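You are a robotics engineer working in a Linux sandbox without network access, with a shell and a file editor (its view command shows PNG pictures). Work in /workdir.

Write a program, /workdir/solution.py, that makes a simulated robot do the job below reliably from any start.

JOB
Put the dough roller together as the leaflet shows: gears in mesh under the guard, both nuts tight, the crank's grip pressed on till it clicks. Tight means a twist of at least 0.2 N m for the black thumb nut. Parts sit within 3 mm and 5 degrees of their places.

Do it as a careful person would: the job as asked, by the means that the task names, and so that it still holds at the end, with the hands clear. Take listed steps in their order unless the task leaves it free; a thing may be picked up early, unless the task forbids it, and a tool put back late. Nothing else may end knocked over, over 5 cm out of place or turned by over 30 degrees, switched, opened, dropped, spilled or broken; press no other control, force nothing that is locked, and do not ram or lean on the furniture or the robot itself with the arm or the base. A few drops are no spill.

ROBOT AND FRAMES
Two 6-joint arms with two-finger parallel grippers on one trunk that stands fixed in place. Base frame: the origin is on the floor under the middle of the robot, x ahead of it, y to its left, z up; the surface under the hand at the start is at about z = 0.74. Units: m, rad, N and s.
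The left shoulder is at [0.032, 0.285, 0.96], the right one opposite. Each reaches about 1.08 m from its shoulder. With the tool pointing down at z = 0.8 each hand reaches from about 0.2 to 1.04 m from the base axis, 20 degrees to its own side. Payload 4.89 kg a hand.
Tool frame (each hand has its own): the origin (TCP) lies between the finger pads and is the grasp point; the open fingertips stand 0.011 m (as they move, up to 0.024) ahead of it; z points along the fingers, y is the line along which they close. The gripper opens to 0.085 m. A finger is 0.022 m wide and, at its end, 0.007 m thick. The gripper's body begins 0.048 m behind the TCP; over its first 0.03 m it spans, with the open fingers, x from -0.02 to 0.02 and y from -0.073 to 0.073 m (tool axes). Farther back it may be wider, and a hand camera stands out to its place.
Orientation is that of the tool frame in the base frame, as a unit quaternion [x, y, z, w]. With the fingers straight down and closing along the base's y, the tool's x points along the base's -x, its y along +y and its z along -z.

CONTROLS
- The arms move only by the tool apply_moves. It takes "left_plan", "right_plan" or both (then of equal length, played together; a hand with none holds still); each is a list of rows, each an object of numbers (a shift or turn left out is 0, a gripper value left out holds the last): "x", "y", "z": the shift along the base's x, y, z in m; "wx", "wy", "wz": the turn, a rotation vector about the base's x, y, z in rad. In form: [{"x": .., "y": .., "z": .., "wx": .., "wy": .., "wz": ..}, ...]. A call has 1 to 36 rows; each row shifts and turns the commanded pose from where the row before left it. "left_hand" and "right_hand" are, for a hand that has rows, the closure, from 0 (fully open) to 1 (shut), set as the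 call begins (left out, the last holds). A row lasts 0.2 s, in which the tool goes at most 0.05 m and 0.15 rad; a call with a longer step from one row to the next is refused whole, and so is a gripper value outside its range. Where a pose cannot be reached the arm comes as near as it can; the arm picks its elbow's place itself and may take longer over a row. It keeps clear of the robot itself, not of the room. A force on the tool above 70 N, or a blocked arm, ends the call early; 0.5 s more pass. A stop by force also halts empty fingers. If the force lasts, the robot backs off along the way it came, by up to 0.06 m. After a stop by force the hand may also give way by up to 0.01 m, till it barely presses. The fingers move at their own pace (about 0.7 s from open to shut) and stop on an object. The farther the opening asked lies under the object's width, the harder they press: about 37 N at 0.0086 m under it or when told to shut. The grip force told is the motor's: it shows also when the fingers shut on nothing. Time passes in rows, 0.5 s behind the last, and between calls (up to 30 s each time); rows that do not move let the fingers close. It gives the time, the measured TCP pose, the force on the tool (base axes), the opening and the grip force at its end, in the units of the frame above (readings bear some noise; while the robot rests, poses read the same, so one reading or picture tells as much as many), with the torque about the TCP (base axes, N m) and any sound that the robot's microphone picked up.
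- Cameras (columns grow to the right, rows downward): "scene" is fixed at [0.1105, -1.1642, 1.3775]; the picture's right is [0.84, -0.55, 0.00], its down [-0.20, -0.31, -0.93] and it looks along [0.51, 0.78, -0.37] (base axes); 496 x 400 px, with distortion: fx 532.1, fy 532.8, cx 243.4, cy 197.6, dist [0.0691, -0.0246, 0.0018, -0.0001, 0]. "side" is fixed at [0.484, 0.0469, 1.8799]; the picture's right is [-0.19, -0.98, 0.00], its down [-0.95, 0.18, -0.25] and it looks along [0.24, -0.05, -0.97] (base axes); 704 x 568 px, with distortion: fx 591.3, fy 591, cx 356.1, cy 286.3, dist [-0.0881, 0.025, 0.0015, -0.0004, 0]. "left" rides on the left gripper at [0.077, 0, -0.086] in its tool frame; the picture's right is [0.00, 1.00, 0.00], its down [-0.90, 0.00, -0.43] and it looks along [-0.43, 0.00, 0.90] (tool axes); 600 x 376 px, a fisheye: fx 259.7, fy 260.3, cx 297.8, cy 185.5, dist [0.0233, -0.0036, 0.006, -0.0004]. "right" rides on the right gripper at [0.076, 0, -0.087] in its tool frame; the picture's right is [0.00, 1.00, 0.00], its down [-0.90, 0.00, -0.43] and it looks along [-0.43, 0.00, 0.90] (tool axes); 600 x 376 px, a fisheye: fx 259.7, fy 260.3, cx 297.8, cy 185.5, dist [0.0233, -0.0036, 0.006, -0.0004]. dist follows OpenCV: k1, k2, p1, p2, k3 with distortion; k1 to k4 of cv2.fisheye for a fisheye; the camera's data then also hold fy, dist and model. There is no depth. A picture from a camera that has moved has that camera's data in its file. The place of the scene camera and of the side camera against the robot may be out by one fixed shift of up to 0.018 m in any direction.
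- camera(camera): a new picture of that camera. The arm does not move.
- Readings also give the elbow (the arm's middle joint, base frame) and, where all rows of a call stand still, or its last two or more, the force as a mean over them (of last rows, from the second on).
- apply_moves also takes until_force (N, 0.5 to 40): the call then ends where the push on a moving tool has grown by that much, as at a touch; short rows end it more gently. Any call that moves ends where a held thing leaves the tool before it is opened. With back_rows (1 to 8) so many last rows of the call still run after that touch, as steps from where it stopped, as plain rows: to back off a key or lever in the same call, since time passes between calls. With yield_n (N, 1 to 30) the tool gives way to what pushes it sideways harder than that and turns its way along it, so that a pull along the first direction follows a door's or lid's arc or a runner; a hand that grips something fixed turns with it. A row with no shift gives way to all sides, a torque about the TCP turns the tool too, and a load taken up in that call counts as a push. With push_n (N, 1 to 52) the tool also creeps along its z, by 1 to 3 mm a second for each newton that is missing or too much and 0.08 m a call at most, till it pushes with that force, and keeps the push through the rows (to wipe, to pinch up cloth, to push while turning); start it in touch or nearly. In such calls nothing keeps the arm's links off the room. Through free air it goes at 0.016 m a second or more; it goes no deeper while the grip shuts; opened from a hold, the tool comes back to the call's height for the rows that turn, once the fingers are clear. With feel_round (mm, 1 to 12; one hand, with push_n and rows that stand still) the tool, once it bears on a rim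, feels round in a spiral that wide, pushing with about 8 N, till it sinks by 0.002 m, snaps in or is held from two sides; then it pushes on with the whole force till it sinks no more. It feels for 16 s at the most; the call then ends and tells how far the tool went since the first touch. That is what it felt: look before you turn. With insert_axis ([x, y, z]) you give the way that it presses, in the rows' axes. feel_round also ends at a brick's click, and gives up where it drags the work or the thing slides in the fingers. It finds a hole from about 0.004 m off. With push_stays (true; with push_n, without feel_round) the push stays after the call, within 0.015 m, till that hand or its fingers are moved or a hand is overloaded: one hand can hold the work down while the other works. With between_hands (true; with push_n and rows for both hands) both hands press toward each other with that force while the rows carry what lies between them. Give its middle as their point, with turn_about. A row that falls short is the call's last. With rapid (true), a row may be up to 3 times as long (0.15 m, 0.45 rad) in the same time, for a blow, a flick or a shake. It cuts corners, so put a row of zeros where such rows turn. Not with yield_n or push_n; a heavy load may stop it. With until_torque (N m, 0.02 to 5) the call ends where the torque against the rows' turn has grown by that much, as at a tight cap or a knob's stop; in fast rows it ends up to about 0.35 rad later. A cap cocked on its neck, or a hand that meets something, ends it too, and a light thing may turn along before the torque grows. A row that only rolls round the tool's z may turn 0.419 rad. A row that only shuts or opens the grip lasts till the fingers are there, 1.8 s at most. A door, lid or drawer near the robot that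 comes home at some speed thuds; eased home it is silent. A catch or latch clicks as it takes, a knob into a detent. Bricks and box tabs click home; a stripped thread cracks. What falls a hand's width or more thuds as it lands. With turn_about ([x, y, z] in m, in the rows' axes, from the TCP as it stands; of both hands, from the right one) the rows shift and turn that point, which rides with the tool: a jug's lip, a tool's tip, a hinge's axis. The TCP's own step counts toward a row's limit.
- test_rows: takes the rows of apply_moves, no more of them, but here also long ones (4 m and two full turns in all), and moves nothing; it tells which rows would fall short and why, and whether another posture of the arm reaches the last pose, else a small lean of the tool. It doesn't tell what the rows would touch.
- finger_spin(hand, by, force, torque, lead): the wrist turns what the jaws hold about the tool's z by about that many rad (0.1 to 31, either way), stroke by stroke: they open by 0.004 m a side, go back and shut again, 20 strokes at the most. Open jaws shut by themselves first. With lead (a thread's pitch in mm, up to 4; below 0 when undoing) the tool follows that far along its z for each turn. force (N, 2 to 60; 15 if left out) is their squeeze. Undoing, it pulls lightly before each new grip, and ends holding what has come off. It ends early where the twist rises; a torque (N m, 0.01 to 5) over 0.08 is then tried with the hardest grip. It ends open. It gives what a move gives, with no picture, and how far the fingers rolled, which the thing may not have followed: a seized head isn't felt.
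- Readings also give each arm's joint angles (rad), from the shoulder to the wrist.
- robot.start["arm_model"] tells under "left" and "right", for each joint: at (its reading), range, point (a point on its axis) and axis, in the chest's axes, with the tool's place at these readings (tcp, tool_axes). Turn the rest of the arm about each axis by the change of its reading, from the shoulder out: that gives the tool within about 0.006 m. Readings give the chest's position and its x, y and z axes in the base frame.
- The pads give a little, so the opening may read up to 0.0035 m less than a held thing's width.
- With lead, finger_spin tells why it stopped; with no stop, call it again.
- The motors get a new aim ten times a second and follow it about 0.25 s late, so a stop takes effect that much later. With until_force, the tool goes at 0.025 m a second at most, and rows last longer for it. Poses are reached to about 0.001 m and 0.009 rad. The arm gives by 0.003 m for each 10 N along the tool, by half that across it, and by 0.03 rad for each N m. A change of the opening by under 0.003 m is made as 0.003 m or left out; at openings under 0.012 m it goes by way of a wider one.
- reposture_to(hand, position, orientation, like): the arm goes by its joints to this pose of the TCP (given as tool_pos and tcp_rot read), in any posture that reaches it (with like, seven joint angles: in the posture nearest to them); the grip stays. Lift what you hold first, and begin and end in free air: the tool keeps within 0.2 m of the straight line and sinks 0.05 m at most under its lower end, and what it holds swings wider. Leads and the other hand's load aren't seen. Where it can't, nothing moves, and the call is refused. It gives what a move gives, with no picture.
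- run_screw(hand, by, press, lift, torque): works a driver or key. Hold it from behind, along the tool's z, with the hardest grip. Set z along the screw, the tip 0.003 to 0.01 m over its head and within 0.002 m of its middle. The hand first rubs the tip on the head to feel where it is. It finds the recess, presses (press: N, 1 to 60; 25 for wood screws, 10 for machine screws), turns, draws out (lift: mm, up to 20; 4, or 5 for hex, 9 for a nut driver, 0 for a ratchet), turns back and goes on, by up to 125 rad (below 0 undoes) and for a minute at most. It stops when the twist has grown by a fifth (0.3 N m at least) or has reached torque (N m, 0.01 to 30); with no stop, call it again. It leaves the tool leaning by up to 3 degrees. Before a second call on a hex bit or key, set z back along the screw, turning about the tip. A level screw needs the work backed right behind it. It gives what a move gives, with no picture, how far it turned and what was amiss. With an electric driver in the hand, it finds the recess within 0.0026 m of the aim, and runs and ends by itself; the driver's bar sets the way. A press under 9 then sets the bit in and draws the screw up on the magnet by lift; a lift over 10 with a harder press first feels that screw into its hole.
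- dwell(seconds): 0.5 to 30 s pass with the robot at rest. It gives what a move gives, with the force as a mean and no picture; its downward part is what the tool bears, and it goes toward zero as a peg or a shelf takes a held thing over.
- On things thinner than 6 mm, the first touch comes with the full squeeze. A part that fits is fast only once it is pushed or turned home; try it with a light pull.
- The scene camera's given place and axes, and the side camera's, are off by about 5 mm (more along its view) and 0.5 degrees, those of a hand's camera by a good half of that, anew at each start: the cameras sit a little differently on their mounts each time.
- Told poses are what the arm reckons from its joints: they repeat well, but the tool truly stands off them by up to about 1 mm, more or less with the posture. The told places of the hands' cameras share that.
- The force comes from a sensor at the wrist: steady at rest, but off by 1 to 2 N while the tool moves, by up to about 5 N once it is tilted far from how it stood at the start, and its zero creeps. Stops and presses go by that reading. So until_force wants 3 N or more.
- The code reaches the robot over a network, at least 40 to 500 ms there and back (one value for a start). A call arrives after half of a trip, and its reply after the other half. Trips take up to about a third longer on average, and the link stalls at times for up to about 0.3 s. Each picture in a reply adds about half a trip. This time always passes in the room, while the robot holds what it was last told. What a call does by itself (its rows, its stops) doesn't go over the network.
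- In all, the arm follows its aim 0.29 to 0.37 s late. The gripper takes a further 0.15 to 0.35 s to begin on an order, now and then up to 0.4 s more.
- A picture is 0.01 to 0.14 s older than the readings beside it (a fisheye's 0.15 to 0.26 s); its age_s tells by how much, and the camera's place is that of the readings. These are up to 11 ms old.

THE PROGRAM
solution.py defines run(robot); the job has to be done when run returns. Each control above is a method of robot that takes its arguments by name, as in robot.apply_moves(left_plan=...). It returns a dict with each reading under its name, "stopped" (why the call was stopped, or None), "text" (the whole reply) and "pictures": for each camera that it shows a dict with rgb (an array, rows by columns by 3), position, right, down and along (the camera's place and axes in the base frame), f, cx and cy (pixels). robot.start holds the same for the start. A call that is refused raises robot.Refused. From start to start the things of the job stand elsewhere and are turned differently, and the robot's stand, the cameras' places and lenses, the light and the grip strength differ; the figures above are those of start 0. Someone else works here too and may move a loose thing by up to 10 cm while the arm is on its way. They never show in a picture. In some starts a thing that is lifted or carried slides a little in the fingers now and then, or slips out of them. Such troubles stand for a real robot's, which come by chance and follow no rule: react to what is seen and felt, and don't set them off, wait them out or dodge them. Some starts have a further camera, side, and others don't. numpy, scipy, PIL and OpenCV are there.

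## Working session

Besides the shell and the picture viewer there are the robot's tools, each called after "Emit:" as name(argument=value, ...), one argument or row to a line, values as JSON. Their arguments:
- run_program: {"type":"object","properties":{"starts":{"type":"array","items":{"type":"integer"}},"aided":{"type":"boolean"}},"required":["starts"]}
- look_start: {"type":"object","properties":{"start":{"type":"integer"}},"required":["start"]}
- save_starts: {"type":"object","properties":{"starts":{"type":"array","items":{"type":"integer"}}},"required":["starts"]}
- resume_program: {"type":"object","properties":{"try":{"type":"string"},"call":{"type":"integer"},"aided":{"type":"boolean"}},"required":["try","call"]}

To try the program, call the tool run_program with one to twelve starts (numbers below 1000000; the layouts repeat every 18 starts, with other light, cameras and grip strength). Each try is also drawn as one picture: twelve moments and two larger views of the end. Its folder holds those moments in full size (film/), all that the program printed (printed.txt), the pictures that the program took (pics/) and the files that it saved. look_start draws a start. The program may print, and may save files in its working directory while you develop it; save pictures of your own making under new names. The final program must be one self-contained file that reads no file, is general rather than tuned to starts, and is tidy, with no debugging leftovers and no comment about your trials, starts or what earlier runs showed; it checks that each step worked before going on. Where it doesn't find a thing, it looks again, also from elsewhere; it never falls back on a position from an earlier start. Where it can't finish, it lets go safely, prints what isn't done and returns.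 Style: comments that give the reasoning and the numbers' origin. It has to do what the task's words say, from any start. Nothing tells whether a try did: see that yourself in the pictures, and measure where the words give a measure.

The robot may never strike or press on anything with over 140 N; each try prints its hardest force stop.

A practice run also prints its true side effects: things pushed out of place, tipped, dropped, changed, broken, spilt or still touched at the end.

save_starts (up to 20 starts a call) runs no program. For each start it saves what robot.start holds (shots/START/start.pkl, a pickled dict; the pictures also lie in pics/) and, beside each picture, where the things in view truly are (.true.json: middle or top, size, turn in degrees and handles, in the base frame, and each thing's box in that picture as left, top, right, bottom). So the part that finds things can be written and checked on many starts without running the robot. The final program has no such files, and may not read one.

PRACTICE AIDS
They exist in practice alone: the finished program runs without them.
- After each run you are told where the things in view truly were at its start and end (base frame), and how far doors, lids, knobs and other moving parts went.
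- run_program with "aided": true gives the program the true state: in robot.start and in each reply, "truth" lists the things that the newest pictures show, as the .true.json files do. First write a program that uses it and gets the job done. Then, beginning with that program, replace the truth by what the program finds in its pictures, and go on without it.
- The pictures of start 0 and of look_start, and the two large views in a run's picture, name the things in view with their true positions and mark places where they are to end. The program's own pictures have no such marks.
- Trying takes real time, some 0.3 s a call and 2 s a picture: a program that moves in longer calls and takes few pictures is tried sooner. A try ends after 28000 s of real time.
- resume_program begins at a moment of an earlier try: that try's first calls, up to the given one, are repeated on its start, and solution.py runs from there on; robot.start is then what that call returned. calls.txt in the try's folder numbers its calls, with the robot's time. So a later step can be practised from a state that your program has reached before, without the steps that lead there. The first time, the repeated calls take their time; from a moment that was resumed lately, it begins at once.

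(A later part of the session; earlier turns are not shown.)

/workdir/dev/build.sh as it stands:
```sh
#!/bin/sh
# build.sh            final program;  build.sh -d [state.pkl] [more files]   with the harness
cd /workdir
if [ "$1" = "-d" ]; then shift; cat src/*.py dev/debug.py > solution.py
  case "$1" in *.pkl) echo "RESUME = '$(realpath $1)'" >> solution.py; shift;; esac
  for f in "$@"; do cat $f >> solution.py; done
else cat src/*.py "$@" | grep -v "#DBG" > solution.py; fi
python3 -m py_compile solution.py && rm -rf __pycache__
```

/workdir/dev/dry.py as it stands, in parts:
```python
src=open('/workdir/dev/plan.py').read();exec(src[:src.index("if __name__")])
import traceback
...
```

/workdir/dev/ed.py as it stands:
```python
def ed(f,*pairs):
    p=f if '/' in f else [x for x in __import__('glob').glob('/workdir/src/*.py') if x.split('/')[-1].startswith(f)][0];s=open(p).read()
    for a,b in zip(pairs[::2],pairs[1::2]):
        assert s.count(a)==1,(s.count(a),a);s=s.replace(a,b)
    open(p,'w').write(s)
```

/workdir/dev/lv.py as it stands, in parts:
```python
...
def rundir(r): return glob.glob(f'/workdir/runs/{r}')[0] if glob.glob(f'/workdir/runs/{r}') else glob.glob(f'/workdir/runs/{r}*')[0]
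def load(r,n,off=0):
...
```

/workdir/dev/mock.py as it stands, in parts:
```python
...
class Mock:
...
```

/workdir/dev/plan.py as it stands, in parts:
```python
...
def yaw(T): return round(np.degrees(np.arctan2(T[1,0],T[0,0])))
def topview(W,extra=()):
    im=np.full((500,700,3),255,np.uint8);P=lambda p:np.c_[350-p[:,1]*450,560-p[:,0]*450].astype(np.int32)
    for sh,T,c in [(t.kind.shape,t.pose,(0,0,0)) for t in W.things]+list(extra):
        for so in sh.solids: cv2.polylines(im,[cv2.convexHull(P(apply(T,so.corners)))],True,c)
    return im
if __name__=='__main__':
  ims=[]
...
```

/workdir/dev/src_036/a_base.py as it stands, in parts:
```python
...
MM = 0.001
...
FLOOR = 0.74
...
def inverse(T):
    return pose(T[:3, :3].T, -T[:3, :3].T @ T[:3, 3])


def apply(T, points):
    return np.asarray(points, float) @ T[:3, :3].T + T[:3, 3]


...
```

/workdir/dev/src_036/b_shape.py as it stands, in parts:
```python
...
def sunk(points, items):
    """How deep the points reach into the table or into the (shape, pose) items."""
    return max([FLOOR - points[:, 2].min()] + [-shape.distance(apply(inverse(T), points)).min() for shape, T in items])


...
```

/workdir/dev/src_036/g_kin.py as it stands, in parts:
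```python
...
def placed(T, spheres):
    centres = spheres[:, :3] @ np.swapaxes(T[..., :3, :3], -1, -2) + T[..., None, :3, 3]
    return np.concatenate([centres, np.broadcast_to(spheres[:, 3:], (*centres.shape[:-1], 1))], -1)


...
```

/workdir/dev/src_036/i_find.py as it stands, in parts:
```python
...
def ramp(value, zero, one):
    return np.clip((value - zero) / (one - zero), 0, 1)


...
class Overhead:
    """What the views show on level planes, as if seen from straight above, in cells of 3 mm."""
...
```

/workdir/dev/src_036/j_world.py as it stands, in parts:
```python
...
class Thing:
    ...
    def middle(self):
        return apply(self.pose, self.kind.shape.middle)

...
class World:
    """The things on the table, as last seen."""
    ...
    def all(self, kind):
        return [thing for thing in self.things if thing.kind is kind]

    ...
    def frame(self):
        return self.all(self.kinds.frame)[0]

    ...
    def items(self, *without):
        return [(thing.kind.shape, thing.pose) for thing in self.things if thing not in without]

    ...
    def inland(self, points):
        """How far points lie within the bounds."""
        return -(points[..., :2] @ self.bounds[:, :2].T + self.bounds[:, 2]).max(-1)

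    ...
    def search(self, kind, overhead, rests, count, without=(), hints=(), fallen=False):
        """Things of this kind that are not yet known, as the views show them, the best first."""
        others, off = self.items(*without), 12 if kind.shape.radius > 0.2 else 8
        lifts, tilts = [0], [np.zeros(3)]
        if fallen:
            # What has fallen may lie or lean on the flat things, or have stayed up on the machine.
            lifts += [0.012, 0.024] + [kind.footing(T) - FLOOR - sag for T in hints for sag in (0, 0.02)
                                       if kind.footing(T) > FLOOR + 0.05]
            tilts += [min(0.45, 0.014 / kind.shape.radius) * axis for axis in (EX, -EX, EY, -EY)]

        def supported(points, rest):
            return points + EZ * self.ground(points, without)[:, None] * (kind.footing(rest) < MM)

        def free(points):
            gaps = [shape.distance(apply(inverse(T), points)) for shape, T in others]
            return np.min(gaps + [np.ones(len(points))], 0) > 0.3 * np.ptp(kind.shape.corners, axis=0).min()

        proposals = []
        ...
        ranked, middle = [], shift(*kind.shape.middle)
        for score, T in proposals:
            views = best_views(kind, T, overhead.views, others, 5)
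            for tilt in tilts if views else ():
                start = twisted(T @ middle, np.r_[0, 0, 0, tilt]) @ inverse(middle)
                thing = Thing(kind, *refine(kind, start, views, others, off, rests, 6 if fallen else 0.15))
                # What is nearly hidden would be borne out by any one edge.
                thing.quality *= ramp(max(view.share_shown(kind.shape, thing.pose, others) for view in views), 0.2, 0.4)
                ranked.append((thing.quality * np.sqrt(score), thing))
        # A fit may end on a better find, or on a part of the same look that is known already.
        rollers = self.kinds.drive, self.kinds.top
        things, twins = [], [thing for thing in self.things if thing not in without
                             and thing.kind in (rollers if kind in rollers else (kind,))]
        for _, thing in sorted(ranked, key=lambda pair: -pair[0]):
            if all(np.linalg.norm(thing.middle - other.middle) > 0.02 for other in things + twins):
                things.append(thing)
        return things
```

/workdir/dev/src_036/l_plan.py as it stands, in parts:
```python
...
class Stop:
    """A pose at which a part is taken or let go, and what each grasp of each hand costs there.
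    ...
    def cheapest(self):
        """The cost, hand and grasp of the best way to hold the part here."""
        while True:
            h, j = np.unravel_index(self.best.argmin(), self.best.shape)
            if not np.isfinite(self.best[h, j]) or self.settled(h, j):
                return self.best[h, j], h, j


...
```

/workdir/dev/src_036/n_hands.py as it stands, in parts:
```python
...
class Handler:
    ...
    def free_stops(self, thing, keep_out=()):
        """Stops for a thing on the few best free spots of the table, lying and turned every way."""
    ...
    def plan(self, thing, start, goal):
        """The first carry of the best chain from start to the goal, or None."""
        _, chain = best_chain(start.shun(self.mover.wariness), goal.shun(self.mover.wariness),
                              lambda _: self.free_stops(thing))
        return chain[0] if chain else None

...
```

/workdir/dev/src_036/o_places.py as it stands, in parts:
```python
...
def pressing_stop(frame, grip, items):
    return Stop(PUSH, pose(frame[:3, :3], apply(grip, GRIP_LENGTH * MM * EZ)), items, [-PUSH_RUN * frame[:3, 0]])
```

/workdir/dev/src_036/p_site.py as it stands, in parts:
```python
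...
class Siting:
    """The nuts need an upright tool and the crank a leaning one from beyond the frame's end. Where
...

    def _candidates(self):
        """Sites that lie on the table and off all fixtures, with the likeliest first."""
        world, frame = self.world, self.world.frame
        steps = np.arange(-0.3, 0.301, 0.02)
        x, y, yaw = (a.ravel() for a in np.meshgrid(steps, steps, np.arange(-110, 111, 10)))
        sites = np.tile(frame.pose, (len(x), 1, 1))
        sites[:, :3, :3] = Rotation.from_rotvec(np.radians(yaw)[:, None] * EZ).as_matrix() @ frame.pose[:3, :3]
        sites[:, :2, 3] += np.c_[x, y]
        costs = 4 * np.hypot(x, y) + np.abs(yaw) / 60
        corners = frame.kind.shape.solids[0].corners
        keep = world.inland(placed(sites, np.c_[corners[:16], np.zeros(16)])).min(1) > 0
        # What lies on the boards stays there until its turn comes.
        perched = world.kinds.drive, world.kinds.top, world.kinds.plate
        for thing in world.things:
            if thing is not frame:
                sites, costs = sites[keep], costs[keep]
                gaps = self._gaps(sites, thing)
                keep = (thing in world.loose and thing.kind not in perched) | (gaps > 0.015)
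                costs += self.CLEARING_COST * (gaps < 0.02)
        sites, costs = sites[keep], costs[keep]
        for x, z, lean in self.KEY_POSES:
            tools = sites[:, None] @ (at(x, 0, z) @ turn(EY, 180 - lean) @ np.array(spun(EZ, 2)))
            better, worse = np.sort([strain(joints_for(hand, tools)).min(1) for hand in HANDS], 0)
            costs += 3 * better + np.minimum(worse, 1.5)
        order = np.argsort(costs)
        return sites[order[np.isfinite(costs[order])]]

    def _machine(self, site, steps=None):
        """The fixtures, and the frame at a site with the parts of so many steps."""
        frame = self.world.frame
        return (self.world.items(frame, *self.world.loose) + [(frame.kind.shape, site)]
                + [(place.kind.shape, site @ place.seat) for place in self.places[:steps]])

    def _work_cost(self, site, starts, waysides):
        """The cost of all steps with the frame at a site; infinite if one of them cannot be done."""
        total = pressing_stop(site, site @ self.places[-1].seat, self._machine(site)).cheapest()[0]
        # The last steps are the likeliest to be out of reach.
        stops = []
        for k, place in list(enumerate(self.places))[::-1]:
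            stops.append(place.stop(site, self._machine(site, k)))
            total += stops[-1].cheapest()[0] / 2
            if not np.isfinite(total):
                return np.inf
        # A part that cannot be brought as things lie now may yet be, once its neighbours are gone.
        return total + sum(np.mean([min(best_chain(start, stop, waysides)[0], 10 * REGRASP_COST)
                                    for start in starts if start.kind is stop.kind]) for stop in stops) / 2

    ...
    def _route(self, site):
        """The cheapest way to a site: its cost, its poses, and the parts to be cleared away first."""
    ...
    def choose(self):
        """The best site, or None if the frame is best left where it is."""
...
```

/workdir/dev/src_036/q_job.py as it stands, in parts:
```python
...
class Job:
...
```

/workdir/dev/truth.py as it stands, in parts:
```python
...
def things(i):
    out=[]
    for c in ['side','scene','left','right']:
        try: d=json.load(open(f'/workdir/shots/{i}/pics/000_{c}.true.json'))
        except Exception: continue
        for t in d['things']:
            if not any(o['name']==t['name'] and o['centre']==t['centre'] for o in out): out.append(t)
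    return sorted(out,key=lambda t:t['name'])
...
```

```bash
cd /workdir; cat dev/debug.py | cut -c1-200
```

```text
# ---- development harness ----
import pickle, time, os, traceback
np.set_printoptions(precision=2, suppress=True, linewidth=200)
_LOG = open('log.txt', 'w'); _N = [0]; _J = []
def L(*a):
    print(f'[{_N[0]}]', *a, file=_LOG); _LOG.flush()
def _tw(A, B, axes=np.eye(3)):
    t = twist_between(A, B); return f'{t[:3] @ axes * 1e3} {np.degrees(t[3:] @ axes)}'
def _overlay(v, items, target=None, span=None, N=420, others=(), gamma=.75):
    eye = v.camera[:3, 3]
    if target is None: target = apply(items[0][1], items[0][0].middle)
    if span is None: span = max(items[0][0].radius * 2.3, .07)
    d = unit(target - eye); up = -v.camera[:3, 1]
    r = unit(np.cross(d, up)); dn = np.cross(d, r); g = (np.arange(N) - N / 2 + .5) * span / N
    uv = v.project(target + g[None, :, None] * r + g[:, None, None] * dn).astype(np.float32)
    im = cv2.remap(v.rgb, uv[..., 0], uv[..., 1], cv2.INTER_CUBIC); im = np.ascontiguousarray((255 * (im / 255.) ** gamma).astype(np.uint8)[..., ::-1])
    for k, (sh, T) in enumerate(items):
        P, _ = v.visible_edges(sh, T, [o for o in list(items) + list(others) if o[1] is not T]); Y = apply(T, P) - eye
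        s = np.linalg.norm(target - eye) / np.maximum(Y @ d, 1e-3); q = np.c_[(Y @ r) * s, (Y @ dn) * s] * N / span + N / 2 - .5
        for x in q[(np.abs(q) < 2 * N).all(1)]: cv2.circle(im, tuple(int(a) for a in x * 16), 15, [(0, 255, 0), (255, 0, 255)][min(k, 1)], -1, cv2.LINE_AA, 4)
    return im
def _shot(tag, v, thing):
    W = _J[0].world
    im = _overlay(v, [(thing.kind.shape, thing.pose), (W.frame.kind.shape, W.frame.pose)][:1 + (thing is not W.frame)], others=W.items(thing, W.frame))
    cv2.putText(im, f'{v.n} {tag}', (5, 18), 0, .6, (0, 255, 255), 2); cv2.imwrite(f'o_{v.n:03d}_{tag}.jpg', im)
class _Proxy:
    def __init__(s, robot): s.r = robot; s.Refused = robot.Refused; s.start = robot.start
    def __getattr__(s, name):
        f = getattr(s.r, name)
        def g(**k):
            try: r = f(**k)
            except s.Refused as e:
                L('REFUSED', name, e); raise
            _N[0] += 1
            if name != 'camera':
                hs = [h for h in HANDS if h + '_plan' in k or k.get('hand') == h]
                opts = {a: b for a, b in k.items() if not a.endswith('_plan')}
                if opts or r['stopped'] or r.get('heard'):
                    L('   .', name[:5], len(k.get(hs[0] + '_plan', ())) if hs else '', opts, f"t={r['clock']}", *[f"F{np.array(r[h + '_wrist_force'])} M{np.array(r[h + '_moment'])} w{r[h + '_grip_widt
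                if name != 'apply_moves' or 'push_n' in k: L('   TEXT', [x for x in r['text'].split('\n') if x[:4] not in ('left', 'righ', 'ches', 'cloc')])
            return r
        return g
def _wrap(cls, name):
    def deco(w):
        f = getattr(cls, name); setattr(cls, name, lambda *a, **k: w(f, *a, **k))
    return deco
_Q = [0, 0]; _judge = judge
def judge(*a):
    _Q[:] = _judge(*a); return tuple(_Q)
_refine = refine
def refine(*a, **k):
    r = _refine(*a, **k); _Q[0] = r[1]; return r
@_wrap(Arms, 'look')
def _(f, s, hand, known):
    v = f(s, hand, known); v.n = _N[0]
    pickle.dump((hand, v.tool, v.opening, _state()), open(f'v_{v.n:03d}.pkl', 'wb'))
    return v
@_wrap(Arms, '_fell_short')
def _(f, s, hand, by):
    r = f(s, hand, by); d, a = gap_between(s.tool(hand), s.aim[hand])
    if r or (by > .005 and (d > .004 or a > 1.5)): L('  GAP', hand, r, round(d * 1e3, 1), round(a, 1), s.force(hand))
    return r
@_wrap(Arms, 'settle')
def _(f, s, hand, goal, *a, **k):
    n = _N[0]; r = f(s, hand, goal, *a, **k); L('  settle', _N[0] - n, _tw(goal, s.tool(hand))); return r
@_wrap(Eyes, 'measure')
def _(f, s, thing, views, off, *a):
    T = thing.pose; r = f(s, thing, views, off, *a); L('  measure', thing.kind.name, [v.n for v in views], r, f'q{_Q[0]/thing.kind.clarity:.2f} lead{thing.lead:.0f}', _tw(T, thing.pose)); _shot('m', v
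@_wrap(Eyes, 'locate_frame')
def _(f, s, view, *a):
    T = s.world.frame.pose
    try: return f(s, view, *a)
    finally: L('  frame', f'q{_Q[0]/s.world.frame.kind.clarity:.2f}', _tw(T, s.world.frame.pose, T[:3, :3]))
@_wrap(Eyes, 'locate_held')
def _(f, s, hand, view, *a, **k):
    thing, T = s.mover.loads[hand]
    try: return f(s, hand, view, *a, **k)
    finally:
        m = shift(*thing.kind.shape.middle); L('  held', f'q{_Q[0]/thing.kind.clarity:.2f}', _tw(T @ m, s.mover.loads[hand][1] @ m)); _shot('h', view, thing)
@_wrap(Eyes, '_fit_held')
def _(f, s, hand, views):
    q, T, plain = r = f(s, hand, views); thing = s.mover.loads[hand][0]; _Q[0] = q * thing.kind.clarity
    if len(views) > 1:
        old, thing.pose = thing.pose, T; _shot('s', views[1], thing); thing.pose = old
    return r
@_wrap(Handler, 'set_aside')
def _(f, s, thing, *a):
    L('SET ASIDE', thing.kind.name); return f(s, thing, *a)
@_wrap(Eyes, 'locate_fitted')
def _(f, s, thing, view, seats):
    views = [view]; T = s.world.frame.pose @ seats[0]; q = f(s, thing, view, seats); L('  fitted', thing.kind.name, f'q{q/thing.kind.clarity:.2f}', _tw(T, thing.pose, s.world.frame.pose[:3, :3]), 'sea
@_wrap(Job, 'note_roll')
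def _(f, s, r):
    f(s, r); L('  crank roll', round(r, 1))
@_wrap(Eyes, 'hexagon_roll')
def _(f, *a):
    r = f(*a); L('  hexagon roll', round(r, 1)); return r
@_wrap(Eyes, 'find_again')
def _(f, s, thing):
    L('FIND AGAIN', thing.kind.name); T = thing.pose; r = f(s, thing); L('  found', _tw(T, thing.pose)); return r
@_wrap(Eyes, 'take_stock')
def _(f, s, *a):
    f(s, *a)
    for t in s.world.things: L('STOCK', t.kind.name, t.middle * 1e3, f'q{t.quality/t.kind.clarity:.2f}')
@_wrap(Handler, 'grab')
def _(f, s, hand, thing, j, play, *a, **k):
    grasp, width = thing.kind.grasps[j], thing.kind.widths[j]
    t = thing.pose @ grasp; L(' grab', hand, thing.kind.name, f'lean{np.degrees(np.arccos(-t[2, 2] * .99999)):.0f} w{width*1e3:.1f} play{play*1e3:.0f}', apply(grasp, EZ * finger_lead(width)) * 1e3); r
@_wrap(Handler, 'nudge')
def _(f, s, thing):
    T = thing.pose; F = s.world.frame.pose; L('NUDGE', thing.kind.name, apply(inverse(F), thing.middle) * 1e3); f(s, thing); L('  nudged', _tw(T, thing.pose, F[:3, :3]))
@_wrap(Handler, 'set_down')
def _(f, s, hand, stop):
    L(' set_down', hand, stop.pose[:3, 3] * 1e3); return f(s, hand, stop)
@_wrap(Siting, 'choose')
def _(f, s):
    t = time.process_time(); site = f(s); L('SITE', 'stay' if site is None else _tw(s.world.frame.pose, site), f'cpu{time.process_time()-t:.0f}'); return site
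@_wrap(Job, 'persist')
def _(f, s, step, *a):
    def logged(*a):
        pickle.dump(_state(), open(f's_{_N[0]:03d}.pkl', 'wb'))
        L('STEP', step.__name__, getattr(a[0], 'name', '') if a else '', f"t={s.arms.reading['clock']} cpu{time.process_time():.0f}")
        try: return step(*a)
        except Setback as e:
            L('SETBACK', str(e)[:200], '<', ' '.join(x.name for x in traceback.extract_tb(e.__traceback__) if x.name not in ('_', '<lambda>', 'logged')), '>'); _S.append(str(e)[:50]); raise
    if RESUME and a and a[0].filled and s.fast(a[0]): return
    return f(s, logged, *a)
_S = []
def _state():
    J = _J[0]; W = J.world; ix = W.things.index
    return dict(things=[(t.kind.name, t.pose, t.seat, t.fallen) for t in W.things], mounts=dict(J.arms.mounts), told=J.arms.told_mounts, bounds=W.bounds, aim=dict(J.arms.aim),
                places=[(ix(p.thing) if p.thing in W.things else None, p.seat) for p in J.places], loads={h: l and (ix(l[0]), l[1]) for h, l in J.mover.loads.items()}, grasps=dict(J.handler.grasps), t
def _restore(J, st):
    W = J.world; K = {k.name: k for k in vars(J.kinds).values() if isinstance(k, Kind)}; W.unseen = []; W.things = []
    for n, T, seat, fallen in st['things']:
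        t = Thing(K[n], T); t.seat, t.fallen = seat, fallen; W.things.append(t)
    J.arms.mounts.update(st['mounts']); J.arms.told_mounts = st['told']; W.bounds = st['bounds']; J.arms.aim.update(st['aim']); J.handler.grasps.update(st['grasps'])
    for p, (i, seat) in zip(J.places, st['places']): p.thing, p.seat = None if i is None else W.things[i], seat
    J.tight_nuts = [J.places[k] for k in st.get('tight', (8, 9))]; J.arms.sounds = st.get('sounds', [])
    for h, l in st['loads'].items(): J.mover.loads[h] = l and (W.things[l[0]], l[1])
@_wrap(Job, '__init__')
def _(f, s, robot):
    f(s, robot); _J[:] = [s]
    if RESUME:
        _restore(s, pickle.load(open(RESUME, 'rb'))); _N[0] = int(RESUME.split('_')[-1][:-4]); s.prepare = lambda: None
        if s.world.fitted: Siting.arrange = lambda s: None
_run = run
def run(robot):
    try: _run(_Proxy(robot))
    except Exception:
        L(traceback.format_exc()); print(traceback.format_exc()[-600:])
    J = _J[0]; L('END', f"t={J.arms.reading['clock']} cpu{time.process_time():.0f}", J.arms.sounds); pickle.dump(_state(), open(f's_{_N[0]:03d}.pkl', 'wb'))
    print('calls', _N[0], 'setbacks', _S)
RESUME = None
```

```bash
cd /workdir; cat > dev/t27.py <<'E'
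from lv import *
import re
# how deep do the real finds of fallen parts lie within other things, by the first estimate and the last?
for d in sorted(glob.glob('/workdir/runs/03[0-46]_*')+glob.glob('/workdir/runs/029_*')):
    if not os.path.exists(d+'/log.txt'): continue
    log=open(d+'/log.txt').read().split('\n')
    vs=sorted(int(f.split('_')[-1][:-4]) for f in glob.glob(d+'/v_*.pkl'))
    name=None
    for l in log:
        m=re.match(r'\[(\d+)\] FIND AGAIN (.*)',l)
        if m: n0,name=int(m[1]),m[2]
        m=re.match(r'\[(\d+)\]   found',l)
        if m and name!='frame':
            n1=int(m[1]); out=[]
            for n in [max(v for v in vs if v<=n1), min([v for v in vs if v>n1] or [vs[-1]])]:
                st=pickle.load(open(f'{d}/v_{n:03d}.pkl','rb'))[3]
                W=World.__new__(World);W.kinds=K;W.things=[]
                for nm,T,seat,f in st['things']:
                    t=Thing(KN[nm],T);t.seat=seat;t.fallen=f;W.things.append(t)
                ths=[t for t in W.all(KN[name]) if t.fallen] or [t for t in W.all(KN[name]) if t.seat is None]
                if not ths: continue
                th=ths[0]
                out.append(round(sunk(apply(th.pose,th.kind.shape.edges[:,:3]),W.items(th))*1e3,1))
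            print(d.split('/')[-1],n0,n1,name,out)
E
cd dev; python3 t27.py 2>&1 | grep -v start103 | awk '{print}' | head -120
```

```text
029_start59 600 611 crank grip [np.float64(0.7), np.float64(1.4)]
029_start59 649 663 crank [np.float64(-7.8), np.float64(1.3)]
029_start59 669 679 crank [np.float64(8.5), np.float64(6.0)]
029_start59 679 700 crank grip [np.float64(0.4), np.float64(0.3)]
029_start59 716 727 crank [np.float64(10.6), np.float64(8.8)]
029_start59 743 760 crank [np.float64(-9.4), np.float64(11.7)]
029_start59 769 785 crank [np.float64(9.7), np.float64(8.7)]
029_start59 801 812 crank [np.float64(8.4), np.float64(1.3)]
029_start59 833 844 crank [np.float64(9.6), np.float64(9.0)]
029_start59 860 871 crank [np.float64(8.6), np.float64(8.7)]
029_start59 887 898 crank [np.float64(9.1), np.float64(2.1)]
029_start59 914 925 crank [np.float64(10.3), np.float64(1.8)]
029_start59 946 957 crank [np.float64(10.3), np.float64(9.8)]
029_start59 978 988 crank [np.float64(-0.0), np.float64(0.0)]
029_start59 1022 1126 crank grip [np.float64(1.0), np.float64(0.3)]
029_start60 188 198 bronze block [np.float64(0.0), np.float64(0.1)]
029_start62 334 344 thumb nut [np.float64(0.0), np.float64(0.0)]
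029_start63 149 159 bronze block [np.float64(0.0), np.float64(0.1)]
029_start63 408 418 dough table [np.float64(1.3), np.float64(0.8)]
029_start63 418 428 dough table [np.float64(1.1), np.float64(1.0)]
029_start63 594 656 crank grip [np.float64(-0.2), np.float64(0.2)]
029_start63 660 670 crank grip [np.float64(0.6), np.float64(0.5)]
029_start66 521 531 crank [np.float64(0.1), np.float64(0.2)]
030_start68 266 276 guard [np.float64(-0.0), np.float64(0.0)]
030_start68 276 286 guard [np.float64(0.2), np.float64(-0.3)]
030_start69 335 353 thumb nut [np.float64(-4.1), np.float64(2.0)]
030_start70 360 370 crank [np.float64(-0.0), np.float64(0.0)]
030_start74 140 150 bronze block [np.float64(-0.0), np.float64(0.0)]
031_start75 150 160 bronze block [np.float64(0.1), np.float64(0.1)]
031_start76 147 157 bronze block [np.float64(1.4), np.float64(1.3)]
031_start76 445 457 dough table [np.float64(-0.0), np.float64(0.3)]
031_start79 446 457 crank [np.float64(1.0), np.float64(1.4)]
031_start79 496 506 crank [np.float64(0.0), np.float64(0.1)]
031_start82 272 282 keeper [np.float64(0.0), np.float64(0.0)]
031_start82 443 454 dough table [np.float64(1.6), np.float64(1.4)]
031_start82 454 464 dough table [np.float64(1.0), np.float64(0.9)]
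031_start88 414 424 dough table [np.float64(1.7), np.float64(1.5)]
031_start88 424 434 dough table [np.float64(1.2), np.float64(1.6)]
033_start20 395 405 dough table [np.float64(1.7), np.float64(1.8)]
033_start20 405 415 dough table [np.float64(2.1), np.float64(0.6)]
033_start20 524 534 crank grip [np.float64(0.2), np.float64(0.3)]
033_start20 550 560 crank [np.float64(0.8), np.float64(0.1)]
033_start20 567 577 crank [np.float64(0.9), np.float64(1.8)]
033_start20 596 606 crank [np.float64(1.2), np.float64(1.2)]
033_start20 627 637 crank [np.float64(1.5), np.float64(0.6)]
033_start20 656 666 crank [np.float64(1.3), np.float64(0.4)]
033_start20 685 695 crank [np.float64(1.6), np.float64(1.1)]
033_start25 457 468 crank [np.float64(0.8), np.float64(-0.2)]
033_start31 429 441 dough table [np.float64(0.7), np.float64(0.7)]
033_start44 546 556 crank grip [np.float64(1.6), np.float64(1.1)]
033_start47 141 152 bronze block [np.float64(0.0), np.float64(0.0)]
033_start51 431 441 dough table [np.float64(0.7), np.float64(0.7)]
034_start102 156 168 bronze block [np.float64(3.3), np.float64(0.7)]
034_start102 189 199 bronze block [np.float64(0.0), np.float64(0.1)]
034_start102 258 268 bronze block [np.float64(0.0), np.float64(0.0)]
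034_start102 445 455 guard [np.float64(0.9), np.float64(-0.1)]
034_start90 177 187 bronze block [np.float64(-0.7), np.float64(-0.7)]
034_start90 316 326 keeper [np.float64(1.1), np.float64(0.1)]
034_start90 566 578 dough table [np.float64(1.8), np.float64(1.6)]
034_start90 627 637 dough table [np.float64(-0.0), np.float64(0.1)]
034_start91 293 303 top plate [np.float64(0.4), np.float64(0.7)]
034_start96 264 274 keeper [np.float64(0.0), np.float64(0.0)]
034_start96 576 586 crank [np.float64(2.6), np.float64(0.1)]
034_start96 592 603 crank [np.float64(1.3), np.float64(0.1)]
034_start96 609 620 crank [np.float64(6.7), np.float64(-0.3)]
034_start96 626 637 crank [np.float64(1.1), np.float64(-1.6)]
034_start96 643 654 crank [np.float64(1.5), np.float64(-2.4)]
034_start96 660 671 crank [np.float64(4.6), np.float64(-1.4)]
034_start96 677 688 crank [np.float64(1.8), np.float64(-1.0)]
034_start96 707 717 crank [np.float64(0.9), np.float64(-1.8)]
034_start96 723 734 crank [np.float64(3.7), np.float64(-1.7)]
034_start96 740 751 crank [np.float64(1.2), np.float64(-2.3)]
034_start96 757 768 crank [np.float64(1.8), np.float64(-2.1)]
034_start96 774 785 crank [np.float64(1.2), np.float64(-2.8)]
034_start96 791 802 crank [np.float64(1.8), np.float64(-3.7)]
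034_start96 808 819 crank [np.float64(1.0), np.float64(-2.5)]
034_start96 838 848 crank [np.float64(0.8), np.float64(-2.5)]
034_start96 854 865 crank [np.float64(1.4), np.float64(-2.3)]
034_start96 871 882 crank [np.float64(0.8), np.float64(-4.1)]
034_start96 888 899 crank [np.float64(3.7), np.float64(0.1)]
034_start96 905 916 crank [np.float64(1.5), np.float64(3.3)]
034_start96 922 933 crank [np.float64(1.3), np.float64(0.7)]
034_start96 939 950 crank [np.float64(4.9), np.float64(-0.1)]
034_start96 961 973 crank [np.float64(3.0), np.float64(1.6)]
034_start96 980 990 crank [np.float64(5.6), np.float64(-0.5)]
034_start96 996 1023 crank [np.float64(1.1), np.float64(0.4)]
034_start96 1029 1040 crank [np.float64(1.1), np.float64(0.2)]
034_start96 1046 1057 crank [np.float64(1.4), np.float64(-0.8)]
034_start96 1063 1074 crank [np.float64(1.9), np.float64(-0.3)]
034_start96 1080 1091 crank [np.float64(1.0), np.float64(-0.3)]
034_start96 1097 1108 crank [np.float64(1.4), np.float64(-0.7)]
034_start96 1127 1140 crank [np.float64(2.6), np.float64(1.1)]
034_start96 1146 1157 crank [np.float64(2.3), np.float64(1.4)]
034_start96 1163 1174 crank [np.float64(1.1), np.float64(1.0)]
034_start96 1180 1191 crank [np.float64(1.3), np.float64(1.0)]
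034_start96 1197 1208 crank [np.float64(1.4), np.float64(-0.0)]
034_start96 1214 1225 crank [np.float64(0.8), np.float64(-0.2)]
034_start96 1231 1242 crank [np.float64(1.2), np.float64(-0.0)]
034_start96 1253 1265 crank [np.float64(1.2), np.float64(0.7)]
034_start96 1271 1281 crank [np.float64(1.1), np.float64(0.9)]
034_start96 1287 1298 crank [np.float64(1.2), np.float64(0.2)]
034_start96 1304 1315 crank [np.float64(1.2), np.float64(-0.6)]
034_start96 1321 1336 crank [np.float64(2.5), np.float64(-1.7)]
034_start96 1343 1354 crank [np.float64(1.2), np.float64(-2.1)]
034_start96 1360 1371 crank [np.float64(1.0), np.float64(-2.3)]
034_start96 1377 1388 crank [np.float64(1.2), np.float64(1.1)]
034_start96 1403 1413 crank [np.float64(1.4), np.float64(1.0)]
034_start96 1419 1430 crank [np.float64(1.6), np.float64(0.5)]
034_start96 1436 1447 crank [np.float64(6.2), np.float64(1.2)]
034_start96 1453 1464 crank [np.float64(1.1), np.float64(0.4)]
034_start96 1471 1482 crank [np.float64(0.7), np.float64(-0.5)]
034_start96 1488 1499 crank [np.float64(1.4), np.float64(-0.1)]
034_start96 1505 1516 crank [np.float64(1.4), np.float64(-0.8)]
034_start96 1535 1545 crank [np.float64(0.9), np.float64(-1.5)]
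034_start96 1551 1562 crank [np.float64(0.4), np.float64(-1.6)]
034_start96 1568 1579 crank [np.float64(1.2), np.float64(-1.8)]
034_start96 1585 1596 crank [np.float64(1.5), np.float64(-2.0)]
034_start96 1602 1613 crank [np.float64(1.5), np.float64(-2.2)]
034_start96 1619 1630 crank [np.float64(1.3), np.float64(0.9)]
036_start101 152 163 bronze block [np.float64(0.0), np.float64(0.1)]
```

```bash
cd /workdir/dev; cat core.py | head -20; cat > t28.py <<'E'
src=open('/workdir/dev/plan.py').read();exec(src[:src.index("if __name__")])
import pickle,glob
def real(d):
    """the world as it was at the siting of a real run"""
    f=sorted(glob.glob(d+'/s_*.pkl'),key=lambda f:int(f.split('_')[-1][:-4]))[0]
    st=pickle.load(open(f,'rb'));n=int(d.split('start')[-1]);r=Mock(n%18);J=Job(r);W=J.world;W.unseen=[]
    KN={k.name:k for k in vars(J.kinds).values() if isinstance(k,Kind)}
    W.things=[Thing(KN[nm],T) for nm,T,seat,f in st['things']];W.bounds=st['bounds']
    return J
if __name__=='__main__':
  ims=[]
  for d in sys.argv[2:]:
    t0=time.time();J=real('/workdir/runs/'+d);W=J.world;S=Siting(J.handler,J.places);F=W.frame.pose
    site=S.choose();G=F if site is None else site
    starts=[Stop(t.kind,t.pose,W.items(*W.loose)) for t in W.loose]
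    ways=functools.cache(lambda kind: J.handler.free_stops(W.all(kind)[0]))
    corners=W.frame.kind.shape.solids[0].corners[:16]
    hit=[] if site is None else [t.kind.name for t in S._route(site)[2]]
    print(d,int(d.split('start')[-1])%18,F[:2,3].round(2),yaw(F),'inl',round(W.inland(apply(F,corners)).min()*1e3),'->','stay' if site is None else (G[:2,3].round(2),yaw(G)),'inl',round(W.inland(apply(G,corners)).min()*1e3),'mid',round(W.inland(G[:3,3])*1e3),'tables',(W.inland(apply(G,[(0,.085,0),(0,-.085,0)]))*1e3).round(),'work',round(S._work_cost(G,starts,ways),1),hit,flush=True)
    im=topview(W,[(W.frame.kind.shape,G,(0,0,255))]);cv2.putText(im,d,(5,30),0,1,(0,0,0),2);ims.append(cv2.resize(im,(490,350),interpolation=cv2.INTER_AREA))
  cv2.imwrite(sys.argv[1],np.vstack([np.hstack((ims+[ims[0]*0]*3)[k:k+3]) for k in range(0,len(ims),3)]))
E
A="034_start90 034_start91 034_start92 034_start93 034_start94 034_start95 034_start96 036_start97 036_start98"; B="034_start99 034_start100 036_start101 034_start102 036_start103 036_start104 036_start105 036_start106 034_start107"
python3 t28.py m2.png $A > d1.txt 2>&1 & python3 t28.py m3.png $B > d2.txt 2>&1; wait; cat d1.txt d2.txt
```

```text
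import glob,pickle,json
L=lambda *a:None
for _f in sorted(x.split('/')[-1][:-3] for x in glob.glob('/workdir/src/*.py')): exec(compile(open(f'/workdir/src/{_f}.py').read(),_f,'exec'))
def tool_of(r,h): return pose(Rotation.from_quat(r[h+'_tcp_rot']).as_matrix(),r[h+'_tool_pos'])
S0=pickle.load(open('/workdir/shots/0/start.pkl','rb'))
NOM={h:inverse(tool_of(S0,h))@View(h,S0['pictures'][h],{}).told for h in HANDS}
def loadv(fn,mounts):
    p,r=pickle.load(open(fn,'rb')); tag=fn.split('/')[-1][:-4]
    h='right' if tag[:2] in('gd','bd') or tag in('t_top','t_c','pl_top') else 'left'
    v=View(h,p,mounts,None,.085); v.tool=v.told@inverse(NOM[h]); v.tag=tag; return v
def overlay(v,items,target=None,span=None,N=600,others=(),gamma=.75,up=None):
    eye=v.camera[:3,3]
    if target is None: target=apply(items[0][1],items[0][0].middle)
    if span is None: span=items[0][0].radius*2.3
    d=unit(target-eye)
    if up is None: up=EZ if d[2]>-.95 else EX
    r=unit(np.cross(d,up)); dn=np.cross(d,r); g=(np.arange(N)-N/2+.5)*span/N
    uv=v.project(target+g[None,:,None]*r+g[:,None,None]*dn).astype(np.float32)
    im=cv2.remap(v.rgb,uv[...,0],uv[...,1],cv2.INTER_CUBIC); im=np.ascontiguousarray((255*(im/255.)**gamma).astype(np.uint8)[...,::-1])
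    for k,(sh,T) in enumerate(items):
034_start90 0 [0.78 0.03] -1 inl 119 -> (array([0.7 , 0.03]), -21) inl 17 mid 140 tables [172. 107.] work 13.4 ['crank grip']
034_start91 1 [0.65 0.03] 2 inl 83 -> stay inl 83 mid 196 tables [179. 212.] work 12.5 []
034_start92 2 [0.76 0.02] 94 inl 112 -> stay inl 112 mid 208 tables [123. 280.] work 23.7 []
034_start93 3 [0.81 0.03] 16 inl 27 -> (array([0.75, 0.05]), 76) inl 90 mid 223 tables [237. 145.] work 18.6 []
034_start94 4 [0.84 0.2 ] 102 inl 141 -> stay inl 141 mid 283 tables [209. 239.] work 24.2 []
034_start95 5 [0.53 0.04] -1 inl 83 -> (array([0.53, 0.04]), -21) inl 84 mid 194 tables [208. 180.] work 21.2 []
034_start96 6 [0.74 0.11] -177 inl 92 -> (array([0.7 , 0.07]), 83) inl 102 mid 206 tables [122. 286.] work 17.1 []
036_start97 7 [0.6  0.12] 26 inl 115 -> stay inl 115 mid 239 tables [204. 274.] work 18.8 []
036_start98 8 [0.44 0.08] 180 inl 43 -> stay inl 43 mid 174 tables [172. 176.] work 17.2 []
034_start99 9 [0.77 0.02] 83 inl 126 -> stay inl 126 mid 233 tables [149. 211.] work 17.4 []
034_start100 10 [0.73 0.1 ] -163 inl 102 -> (array([0.75, 0.1 ]), -53) inl 110 mid 266 tables [222. 206.] work 14.2 []
036_start101 11 [0.79 0.01] -94 inl 97 -> stay inl 97 mid 221 tables [262. 144.] work 14.9 []
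034_start102 12 [0.77 0.09] 163 inl 67 -> (array([0.69, 0.03]), 53) inl 2 mid 133 tables [ 73. 194.] work 22.6 []
036_start103 13 [0.8  0.07] -177 inl 88 -> (array([0.7 , 0.09]), -97) inl 20 mid 124 tables [209.  40.] work 19.3 []
036_start104 14 [ 0.76 -0.04] -85 inl 88 -> stay inl 88 mid 197 tables [281. 114.] work 16.4 []
036_start105 15 [ 0.78 -0.05] -90 inl 109 -> stay inl 109 mid 206 tables [262. 121.] work 18.1 []
036_start106 16 [ 0.68 -0.05] -93 inl 94 -> stay inl 94 mid 202 tables [270. 118.] work 12.6 []
034_start107 17 [0.54 0.08] -173 inl 129 -> (array([0.44, 0.08]), 157) inl 24 mid 174 tables [146. 198.] work 19.1 []
```

```bash
cd /workdir/dev; cat > _e.py <<'E'
from ed import ed
ed('p_', '''    def _candidates(self):
''', '''    def _edge_cost(self, sites):
        """For each site, the cost of the base's nearness to the table's edge, over which a part might
        tumble if it slipped there. Beyond the bounds there may be no table at all."""
        corners = self.world.frame.kind.shape.solids[0].corners[:16]
        inland = self.world.inland(placed(sites, np.c_[corners, np.zeros(16)])).min(1)
        return np.where(inland > -MM, self.CLEARING_COST * ramp(inland, 0.08, 0), np.inf)

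    def _candidates(self):
''',
'''        costs = 4 * np.hypot(x, y) + np.abs(yaw) / 60
        corners = frame.kind.shape.solids[0].corners
        keep = world.inland(placed(sites, np.c_[corners[:16], np.zeros(16)])).min(1) > 0
''', '''        costs = 4 * np.hypot(x, y) + np.abs(yaw) / 60 + self._edge_cost(sites)
        keep = np.isfinite(costs)
''',
'''        total = pressing_stop(site, site @ self.places[-1].seat, self._machine(site)).cheapest()[0]
''', '''        total = pressing_stop(site, site @ self.places[-1].seat, self._machine(site)).cheapest()[0]
        total += min(self._edge_cost(site[None])[0], self.CLEARING_COST)
''')
E
python3 _e.py
A="034_start90 034_start93 034_start95 034_start96 036_start98 034_start92 034_start94 034_start91 036_start97"; B="034_start100 034_start102 036_start103 034_start107 034_start99 036_start101 036_start104 036_start105 036_start106"
python3 t28.py m2.png $A > d1.txt 2>&1 & python3 t28.py m3.png $B > d2.txt 2>&1; wait; cat d1.txt d2.txt
```

```text
034_start90 0 [0.78 0.03] -1 inl 119 -> (array([0.78, 0.03]), -101) inl 102 mid 219 tables [290. 136.] work 15.0 []
034_start93 3 [0.81 0.03] 16 inl 27 -> (array([0.73, 0.05]), 66) inl 98 mid 243 tables [218. 171.] work 19.0 []
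034_start95 5 [0.53 0.04] -1 inl 83 -> (array([0.53, 0.04]), -21) inl 84 mid 194 tables [208. 180.] work 21.2 []
034_start96 6 [0.74 0.11] -177 inl 92 -> (array([0.7 , 0.07]), -107) inl 80 mid 206 tables [288. 122.] work 14.1 []
036_start98 8 [0.44 0.08] 180 inl 43 -> stay inl 43 mid 174 tables [172. 176.] work 19.1 []
034_start92 2 [0.76 0.02] 94 inl 112 -> stay inl 112 mid 208 tables [123. 280.] work 23.7 []
034_start94 4 [0.84 0.2 ] 102 inl 141 -> stay inl 141 mid 283 tables [209. 239.] work 24.2 []
034_start91 1 [0.65 0.03] 2 inl 83 -> stay inl 83 mid 196 tables [179. 212.] work 12.5 []
036_start97 7 [0.6  0.12] 26 inl 115 -> stay inl 115 mid 239 tables [204. 274.] work 18.8 []
034_start100 10 [0.73 0.1 ] -163 inl 102 -> (array([0.67, 0.1 ]), -93) inl 94 mid 192 tables [259. 107.] work 12.3 []
034_start102 12 [0.77 0.09] 163 inl 67 -> (array([0.73, 0.09]), 83) inl 67 mid 181 tables [ 98. 263.] work 26.4 []
036_start103 13 [0.8  0.07] -177 inl 88 -> (array([0.74, 0.09]), -107) inl 43 mid 164 tables [247.  82.] work 21.1 []
034_start107 17 [0.54 0.08] -173 inl 129 -> (array([0.5 , 0.04]), 147) inl 81 mid 237 tables [195. 277.] work 22.1 ['dough table']
034_start99 9 [0.77 0.02] 83 inl 126 -> stay inl 126 mid 233 tables [149. 211.] work 17.4 []
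036_start101 11 [0.79 0.01] -94 inl 97 -> stay inl 97 mid 221 tables [262. 144.] work 14.9 []
036_start104 14 [ 0.76 -0.04] -85 inl 88 -> stay inl 88 mid 197 tables [281. 114.] work 16.4 []
036_start105 15 [ 0.78 -0.05] -90 inl 109 -> stay inl 109 mid 206 tables [262. 121.] work 18.1 []
036_start106 16 [ 0.68 -0.05] -93 inl 94 -> stay inl 94 mid 202 tables [270. 118.] work 12.6 []
```

```bash
cd /workdir/dev; cat > _e.py <<'E'
from ed import ed
ed('j_', '''        others, off = self.items(*without), 12 if kind.shape.radius > 0.2 else 8
''', '''        others, off = self.items(*without), 12 if kind.shape.radius > 0.2 else 8
        girth = np.ptp(kind.shape.corners, axis=0).min()
''',
'''> 0.3 * np.ptp(kind.shape.corners, axis=0).min()
''', '''> 0.3 * girth
''',
'''                ranked.append((thing.quality * np.sqrt(score), thing))
''', '''                # A pose deep within the table or another thing only borrows that one's edges.
                thing.quality *= ramp(sunk(thing.points, others), 11 * MM, 7 * MM)
                ranked.append((thing.quality * np.sqrt(score), thing))
''',
'''other.middle) > 0.02 for other in things + twins):''', '''other.middle) > max(0.02, 0.8 * girth) for other in things + twins):''')
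E
python3 _e.py; cat > t29.py <<'E'
from lv import *
import time
# replays a search for a fallen part on the views of a run
def replay(run,ns,name,fallen=True,reach=.3):
    vs=[load(run,n)[0] for n in ns];W=load(run,ns[-1])[1]
    kind=KN[name];th=[t for t in W.all(kind) if t.seat is None][0]
    for v in vs: v.known=W.items()
    t=time.time();found=W.search(kind,Overhead(vs,FLOOR,th.middle[:2]-reach,th.middle[:2]+reach),[kind.first_rest,*kind.rests],8,[th],[th.pose],fallen)
    print(run,ns,name,f'{time.time()-t:.0f}s',[((apply(inverse(W.frame.pose),f.middle)*1e3).round().tolist(),round(f.quality/kind.clarity,2)) for f in found[:4]])
def views(run,a,b): return [n for n in sorted(int(f.split('_')[-1][:-4]) for f in glob.glob(rundir(run)+'/v_*.pkl')) if a<n<=b]
if __name__=='__main__':
  for run,a,b,name in [('036_start103',570,576,'dough table'),('036_start103',616,622,'dough table'),('034_start90',566,574,'dough table'),('033_start31',429,437,'dough table'),('033_start51',431,437,'dough table'),('033_start20',395,401,'dough table'),('031_start88',414,420,'dough table'),('034_start91',293,299,'top plate'),('034_start102',445,451,'guard')]:
    replay(run,views(run,a,b)[:3],name)
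E
python3 t29.py; grep -h "found" ../runs/034_start90/log.txt ../runs/033_start31/log.txt | head
```

```text
036_start103 [572, 574, 576] dough table 13s [([-50.0, 64.0, 70.0], np.float64(0.31)), ([-98.0, 59.0, 83.0], np.float64(0.2)), ([-3.0, -61.0, 67.0], np.float64(0.12))]
036_start103 [618, 620, 622] dough table 18s [([-44.0, 63.0, 69.0], np.float64(0.41)), ([-159.0, 283.0, 61.0], np.float64(0.23)), ([-117.0, 301.0, 58.0], np.float64(0.24))]
034_start90 [570, 572, 574] dough table 23s [([2.0, 59.0, 73.0], np.float64(1.45)), ([234.0, 181.0, 75.0], np.float64(0.52))]
033_start31 [433, 435, 437] dough table 9s [([98.0, 272.0, 57.0], np.float64(1.12)), ([2.0, 391.0, 87.0], np.float64(0.78)), ([-102.0, 310.0, 56.0], np.float64(0.6)), ([45.0, 292.0, 84.0], np.float64(0.5))]
033_start51 [433, 435, 437] dough table 16s [([203.0, 204.0, 57.0], np.float64(1.1))]
033_start20 [397, 399, 401] dough table 19s [([-11.0, -221.0, 58.0], np.float64(1.21)), ([142.0, -199.0, 83.0], np.float64(0.48)), ([185.0, -211.0, 59.0], np.float64(0.31))]
031_start88 [416, 418, 420] dough table 15s [([-8.0, -197.0, 25.0], np.float64(1.24)), ([-185.0, 169.0, 63.0], np.float64(0.45)), ([-169.0, 136.0, 92.0], np.float64(0.35)), ([-1.0, -86.0, 69.0], np.float64(0.23))]
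034_start91 [295, 297, 299] top plate 9s [([-12.0, -346.0, 20.0], np.float64(1.07)), ([-13.0, -377.0, 20.0], np.float64(0.66)), ([-15.0, -364.0, 36.0], np.float64(0.62)), ([-14.0, -398.0, 20.0], np.float64(0.56))]
034_start102 [447, 449, 451] guard 20s [([90.0, 186.0, 73.0], np.float64(1.0)), ([83.0, 175.0, 89.0], np.float64(0.4)), ([99.0, 186.0, 99.0], np.float64(0.43)), ([70.0, 161.0, 72.0], np.float64(0.27))]
[187]   found [ -27.98  -43.71 -129.01] [  0.16  -0.02 179.63]
[326]   found [-98.01 -27.76  10.55] [  57.21 -102.12  115.29]
[578]   found [2.3  0.11 1.08] [  0.64   0.85 179.73]
[637]   found [ 11.15 -64.21  -1.9 ] [  -9.02    0.28 -178.84]
[441]   found [  5.52 -71.6   -1.09] [ -0.05   1.27 166.85]
```

```bash
cd /workdir/dev; python3 dry.py 0 3 6 10 5 8 > dry_a.txt 2>&1 & python3 dry.py 12 13 17 2 4 > dry_b.txt 2>&1; wait; cut -c1-420 dry_a.txt dry_b.txt; cd ..; dev/build.sh -d; cp -r src dev/src_037
```

```text
0 280 100 776s cpu19 fra:l10 fra:r30 rol:l8>8 blo:r0>0 blo:l0>0 rol:l8>8 kee:r0>0 kee:r15>15 gua:r0>0 pla:r15>15 nut:l0>0 nut:l0>0 tab:r0>0 tab:r15>15 cra:l30(s48,26)>60 gri:l18n(s55,38)>33 hold[ 40.   0. 204.]0 push:l0
3 319 108 883s cpu29 fra:l10 fra:r0 rol:r8>8 blo:l0>0 blo:l0>0 rol:r8>8 kee:l0>0 kee:l15>15 gua:l0>0 pla:l0>0 nut:r30>30 nut:l0>0 nut:r30>30 nut:l0>0 tab:l0>0 tab:l0>0 cra:r60(s83,26)>30 gri:r4(s85,32)>30 hold[-30.   0. 204.]0 push:r0
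6 337 116 930s cpu25 fra:l0 fra:r30 rol:l8>8 blo:r0>0 blo:l30>30 blo:l0>0 rol:l8>8 kee:r0>0 kee:r15>15 gua:r15>15 gua:r0>0 pla:r0>0 nut:l0>0 nut:l0>0 tab:r0>0 tab:r15>15 tab:r0>0 cra:r15>15 cra:r30(s49,26)>60 gri:r11(s96,32)>15 hold[-30.   0. 204.]0 push:r0
10 285 100 785s cpu22 fra:l20 fra:r10 rol:l8>8 blo:l0>0 blo:r0>0 rol:l8>8 kee:r0>0 kee:r15>15 gua:r0>0 pla:l0>0 nut:l0>0 nut:l0>0 tab:l15>15 tab:r0>0 cra:l30(s65,26)>60 gri:l11(s87,32)>15 hold[-26.  -4. 206.]12 push:l0
5 285 100 782s cpu22 fra:l10 fra:r10 rol:l8>8 blo:l0>0 blo:r0>0 rol:l8>8 kee:r0>0 kee:r15>15 gua:r45>45 pla:r0>0 nut:l0>0 nut:l0>0 tab:r0>0 tab:r0>0 cra:l45(s99,26)>45 gri:l4(s69,32)>30 hold[-30.   0. 204.]0 push:l0
8 283 98 793s cpu23 rol:l8>8 blo:l0>0 blo:r0>0 rol:l8>8 kee:r0>0 kee:r0>0 gua:l0>0 pla:r0>0 nut:l0>0 nut:l15>15 nut:l0>0 tab:l0>0 tab:r0>0 cra:l45(s70,26)>45 gri:l4(s66,32)>30 hold[ 45.   0. 206.]12 push:r0
12 341 112 980s cpu24 fra:l20 fra:r20 rol:l8>8 blo:l0>0 blo:r0>0 rol:l8>8 kee:l0>0 kee:r15>15 gua:r30>60 gua:l0>0 pla:r0>0 nut:l0>0 nut:l0>0 tab:r15>15 tab:l30>30 tab:r0>0 cra:l0>0 cra:r30(s103,26)>60 gri:l11(s65,32)>15 hold[-30.   0. 204.]0 push:r0
13 300 104 845s cpu27 fra:l10 fra:r0 rol:l8>8 blo:l0>0 blo:r15>15 rol:l8>8 kee:r0>0 kee:r15>15 kee:l15>15 gua:r0>0 pla:r15>15 nut:l0>0 nut:l0>0 tab:r0>0 tab:r15>15 cra:l30(s110,32)>60 gri:l11(s86,32)>15 hold[ 40.   0. 204.]0 push:l0
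17 324 108 887s cpu30 fra:l10 fra:r10 rol:l8>8 blo:l0>0 blo:r0>0 rol:l8>8 kee:r0>0 kee:r0>0 gua:r0>0 pla:r0>0 nut:l0>0 nut:l15>15 nut:l0>0 tab:l0>0 tab:r0>0 tab:l0>0 cra:l45(s68,26)>45 gri:l4(s14,32)>30 hold[ 40.  -0. 204.]0 push:r0
2 308 106 871s cpu29 rol:l8>8 blo:r0>0 blo:r15>15 rol:l8>8 kee:r0>0 kee:r15>15 gua:r15>15 pla:r0>0 nut:l0>0 nut:l0>0 tab:r0>0 tab:l30>30 tab:l0>0 cra:l0>0 cra:r30(s68,26)>60 gri:l4>4 gri:r11(s90,32)>15 hold[-30.   0. 204.]0 push:r0
4 308 106 867s cpu23 rol:l8>8 blo:l0>0 blo:l0>0 rol:l8>8 kee:l0>0 kee:r0>0 kee:l0>0 gua:l0>0 pla:l0>0 nut:l0>0 nut:l0>0 tab:r15>15 tab:r0>0 tab:l0>0 cra:l0>0 cra:r30(s75,26)>60 gri:r11(s91,32)>21 hold[-30.   0. 204.]0 push:r15
```

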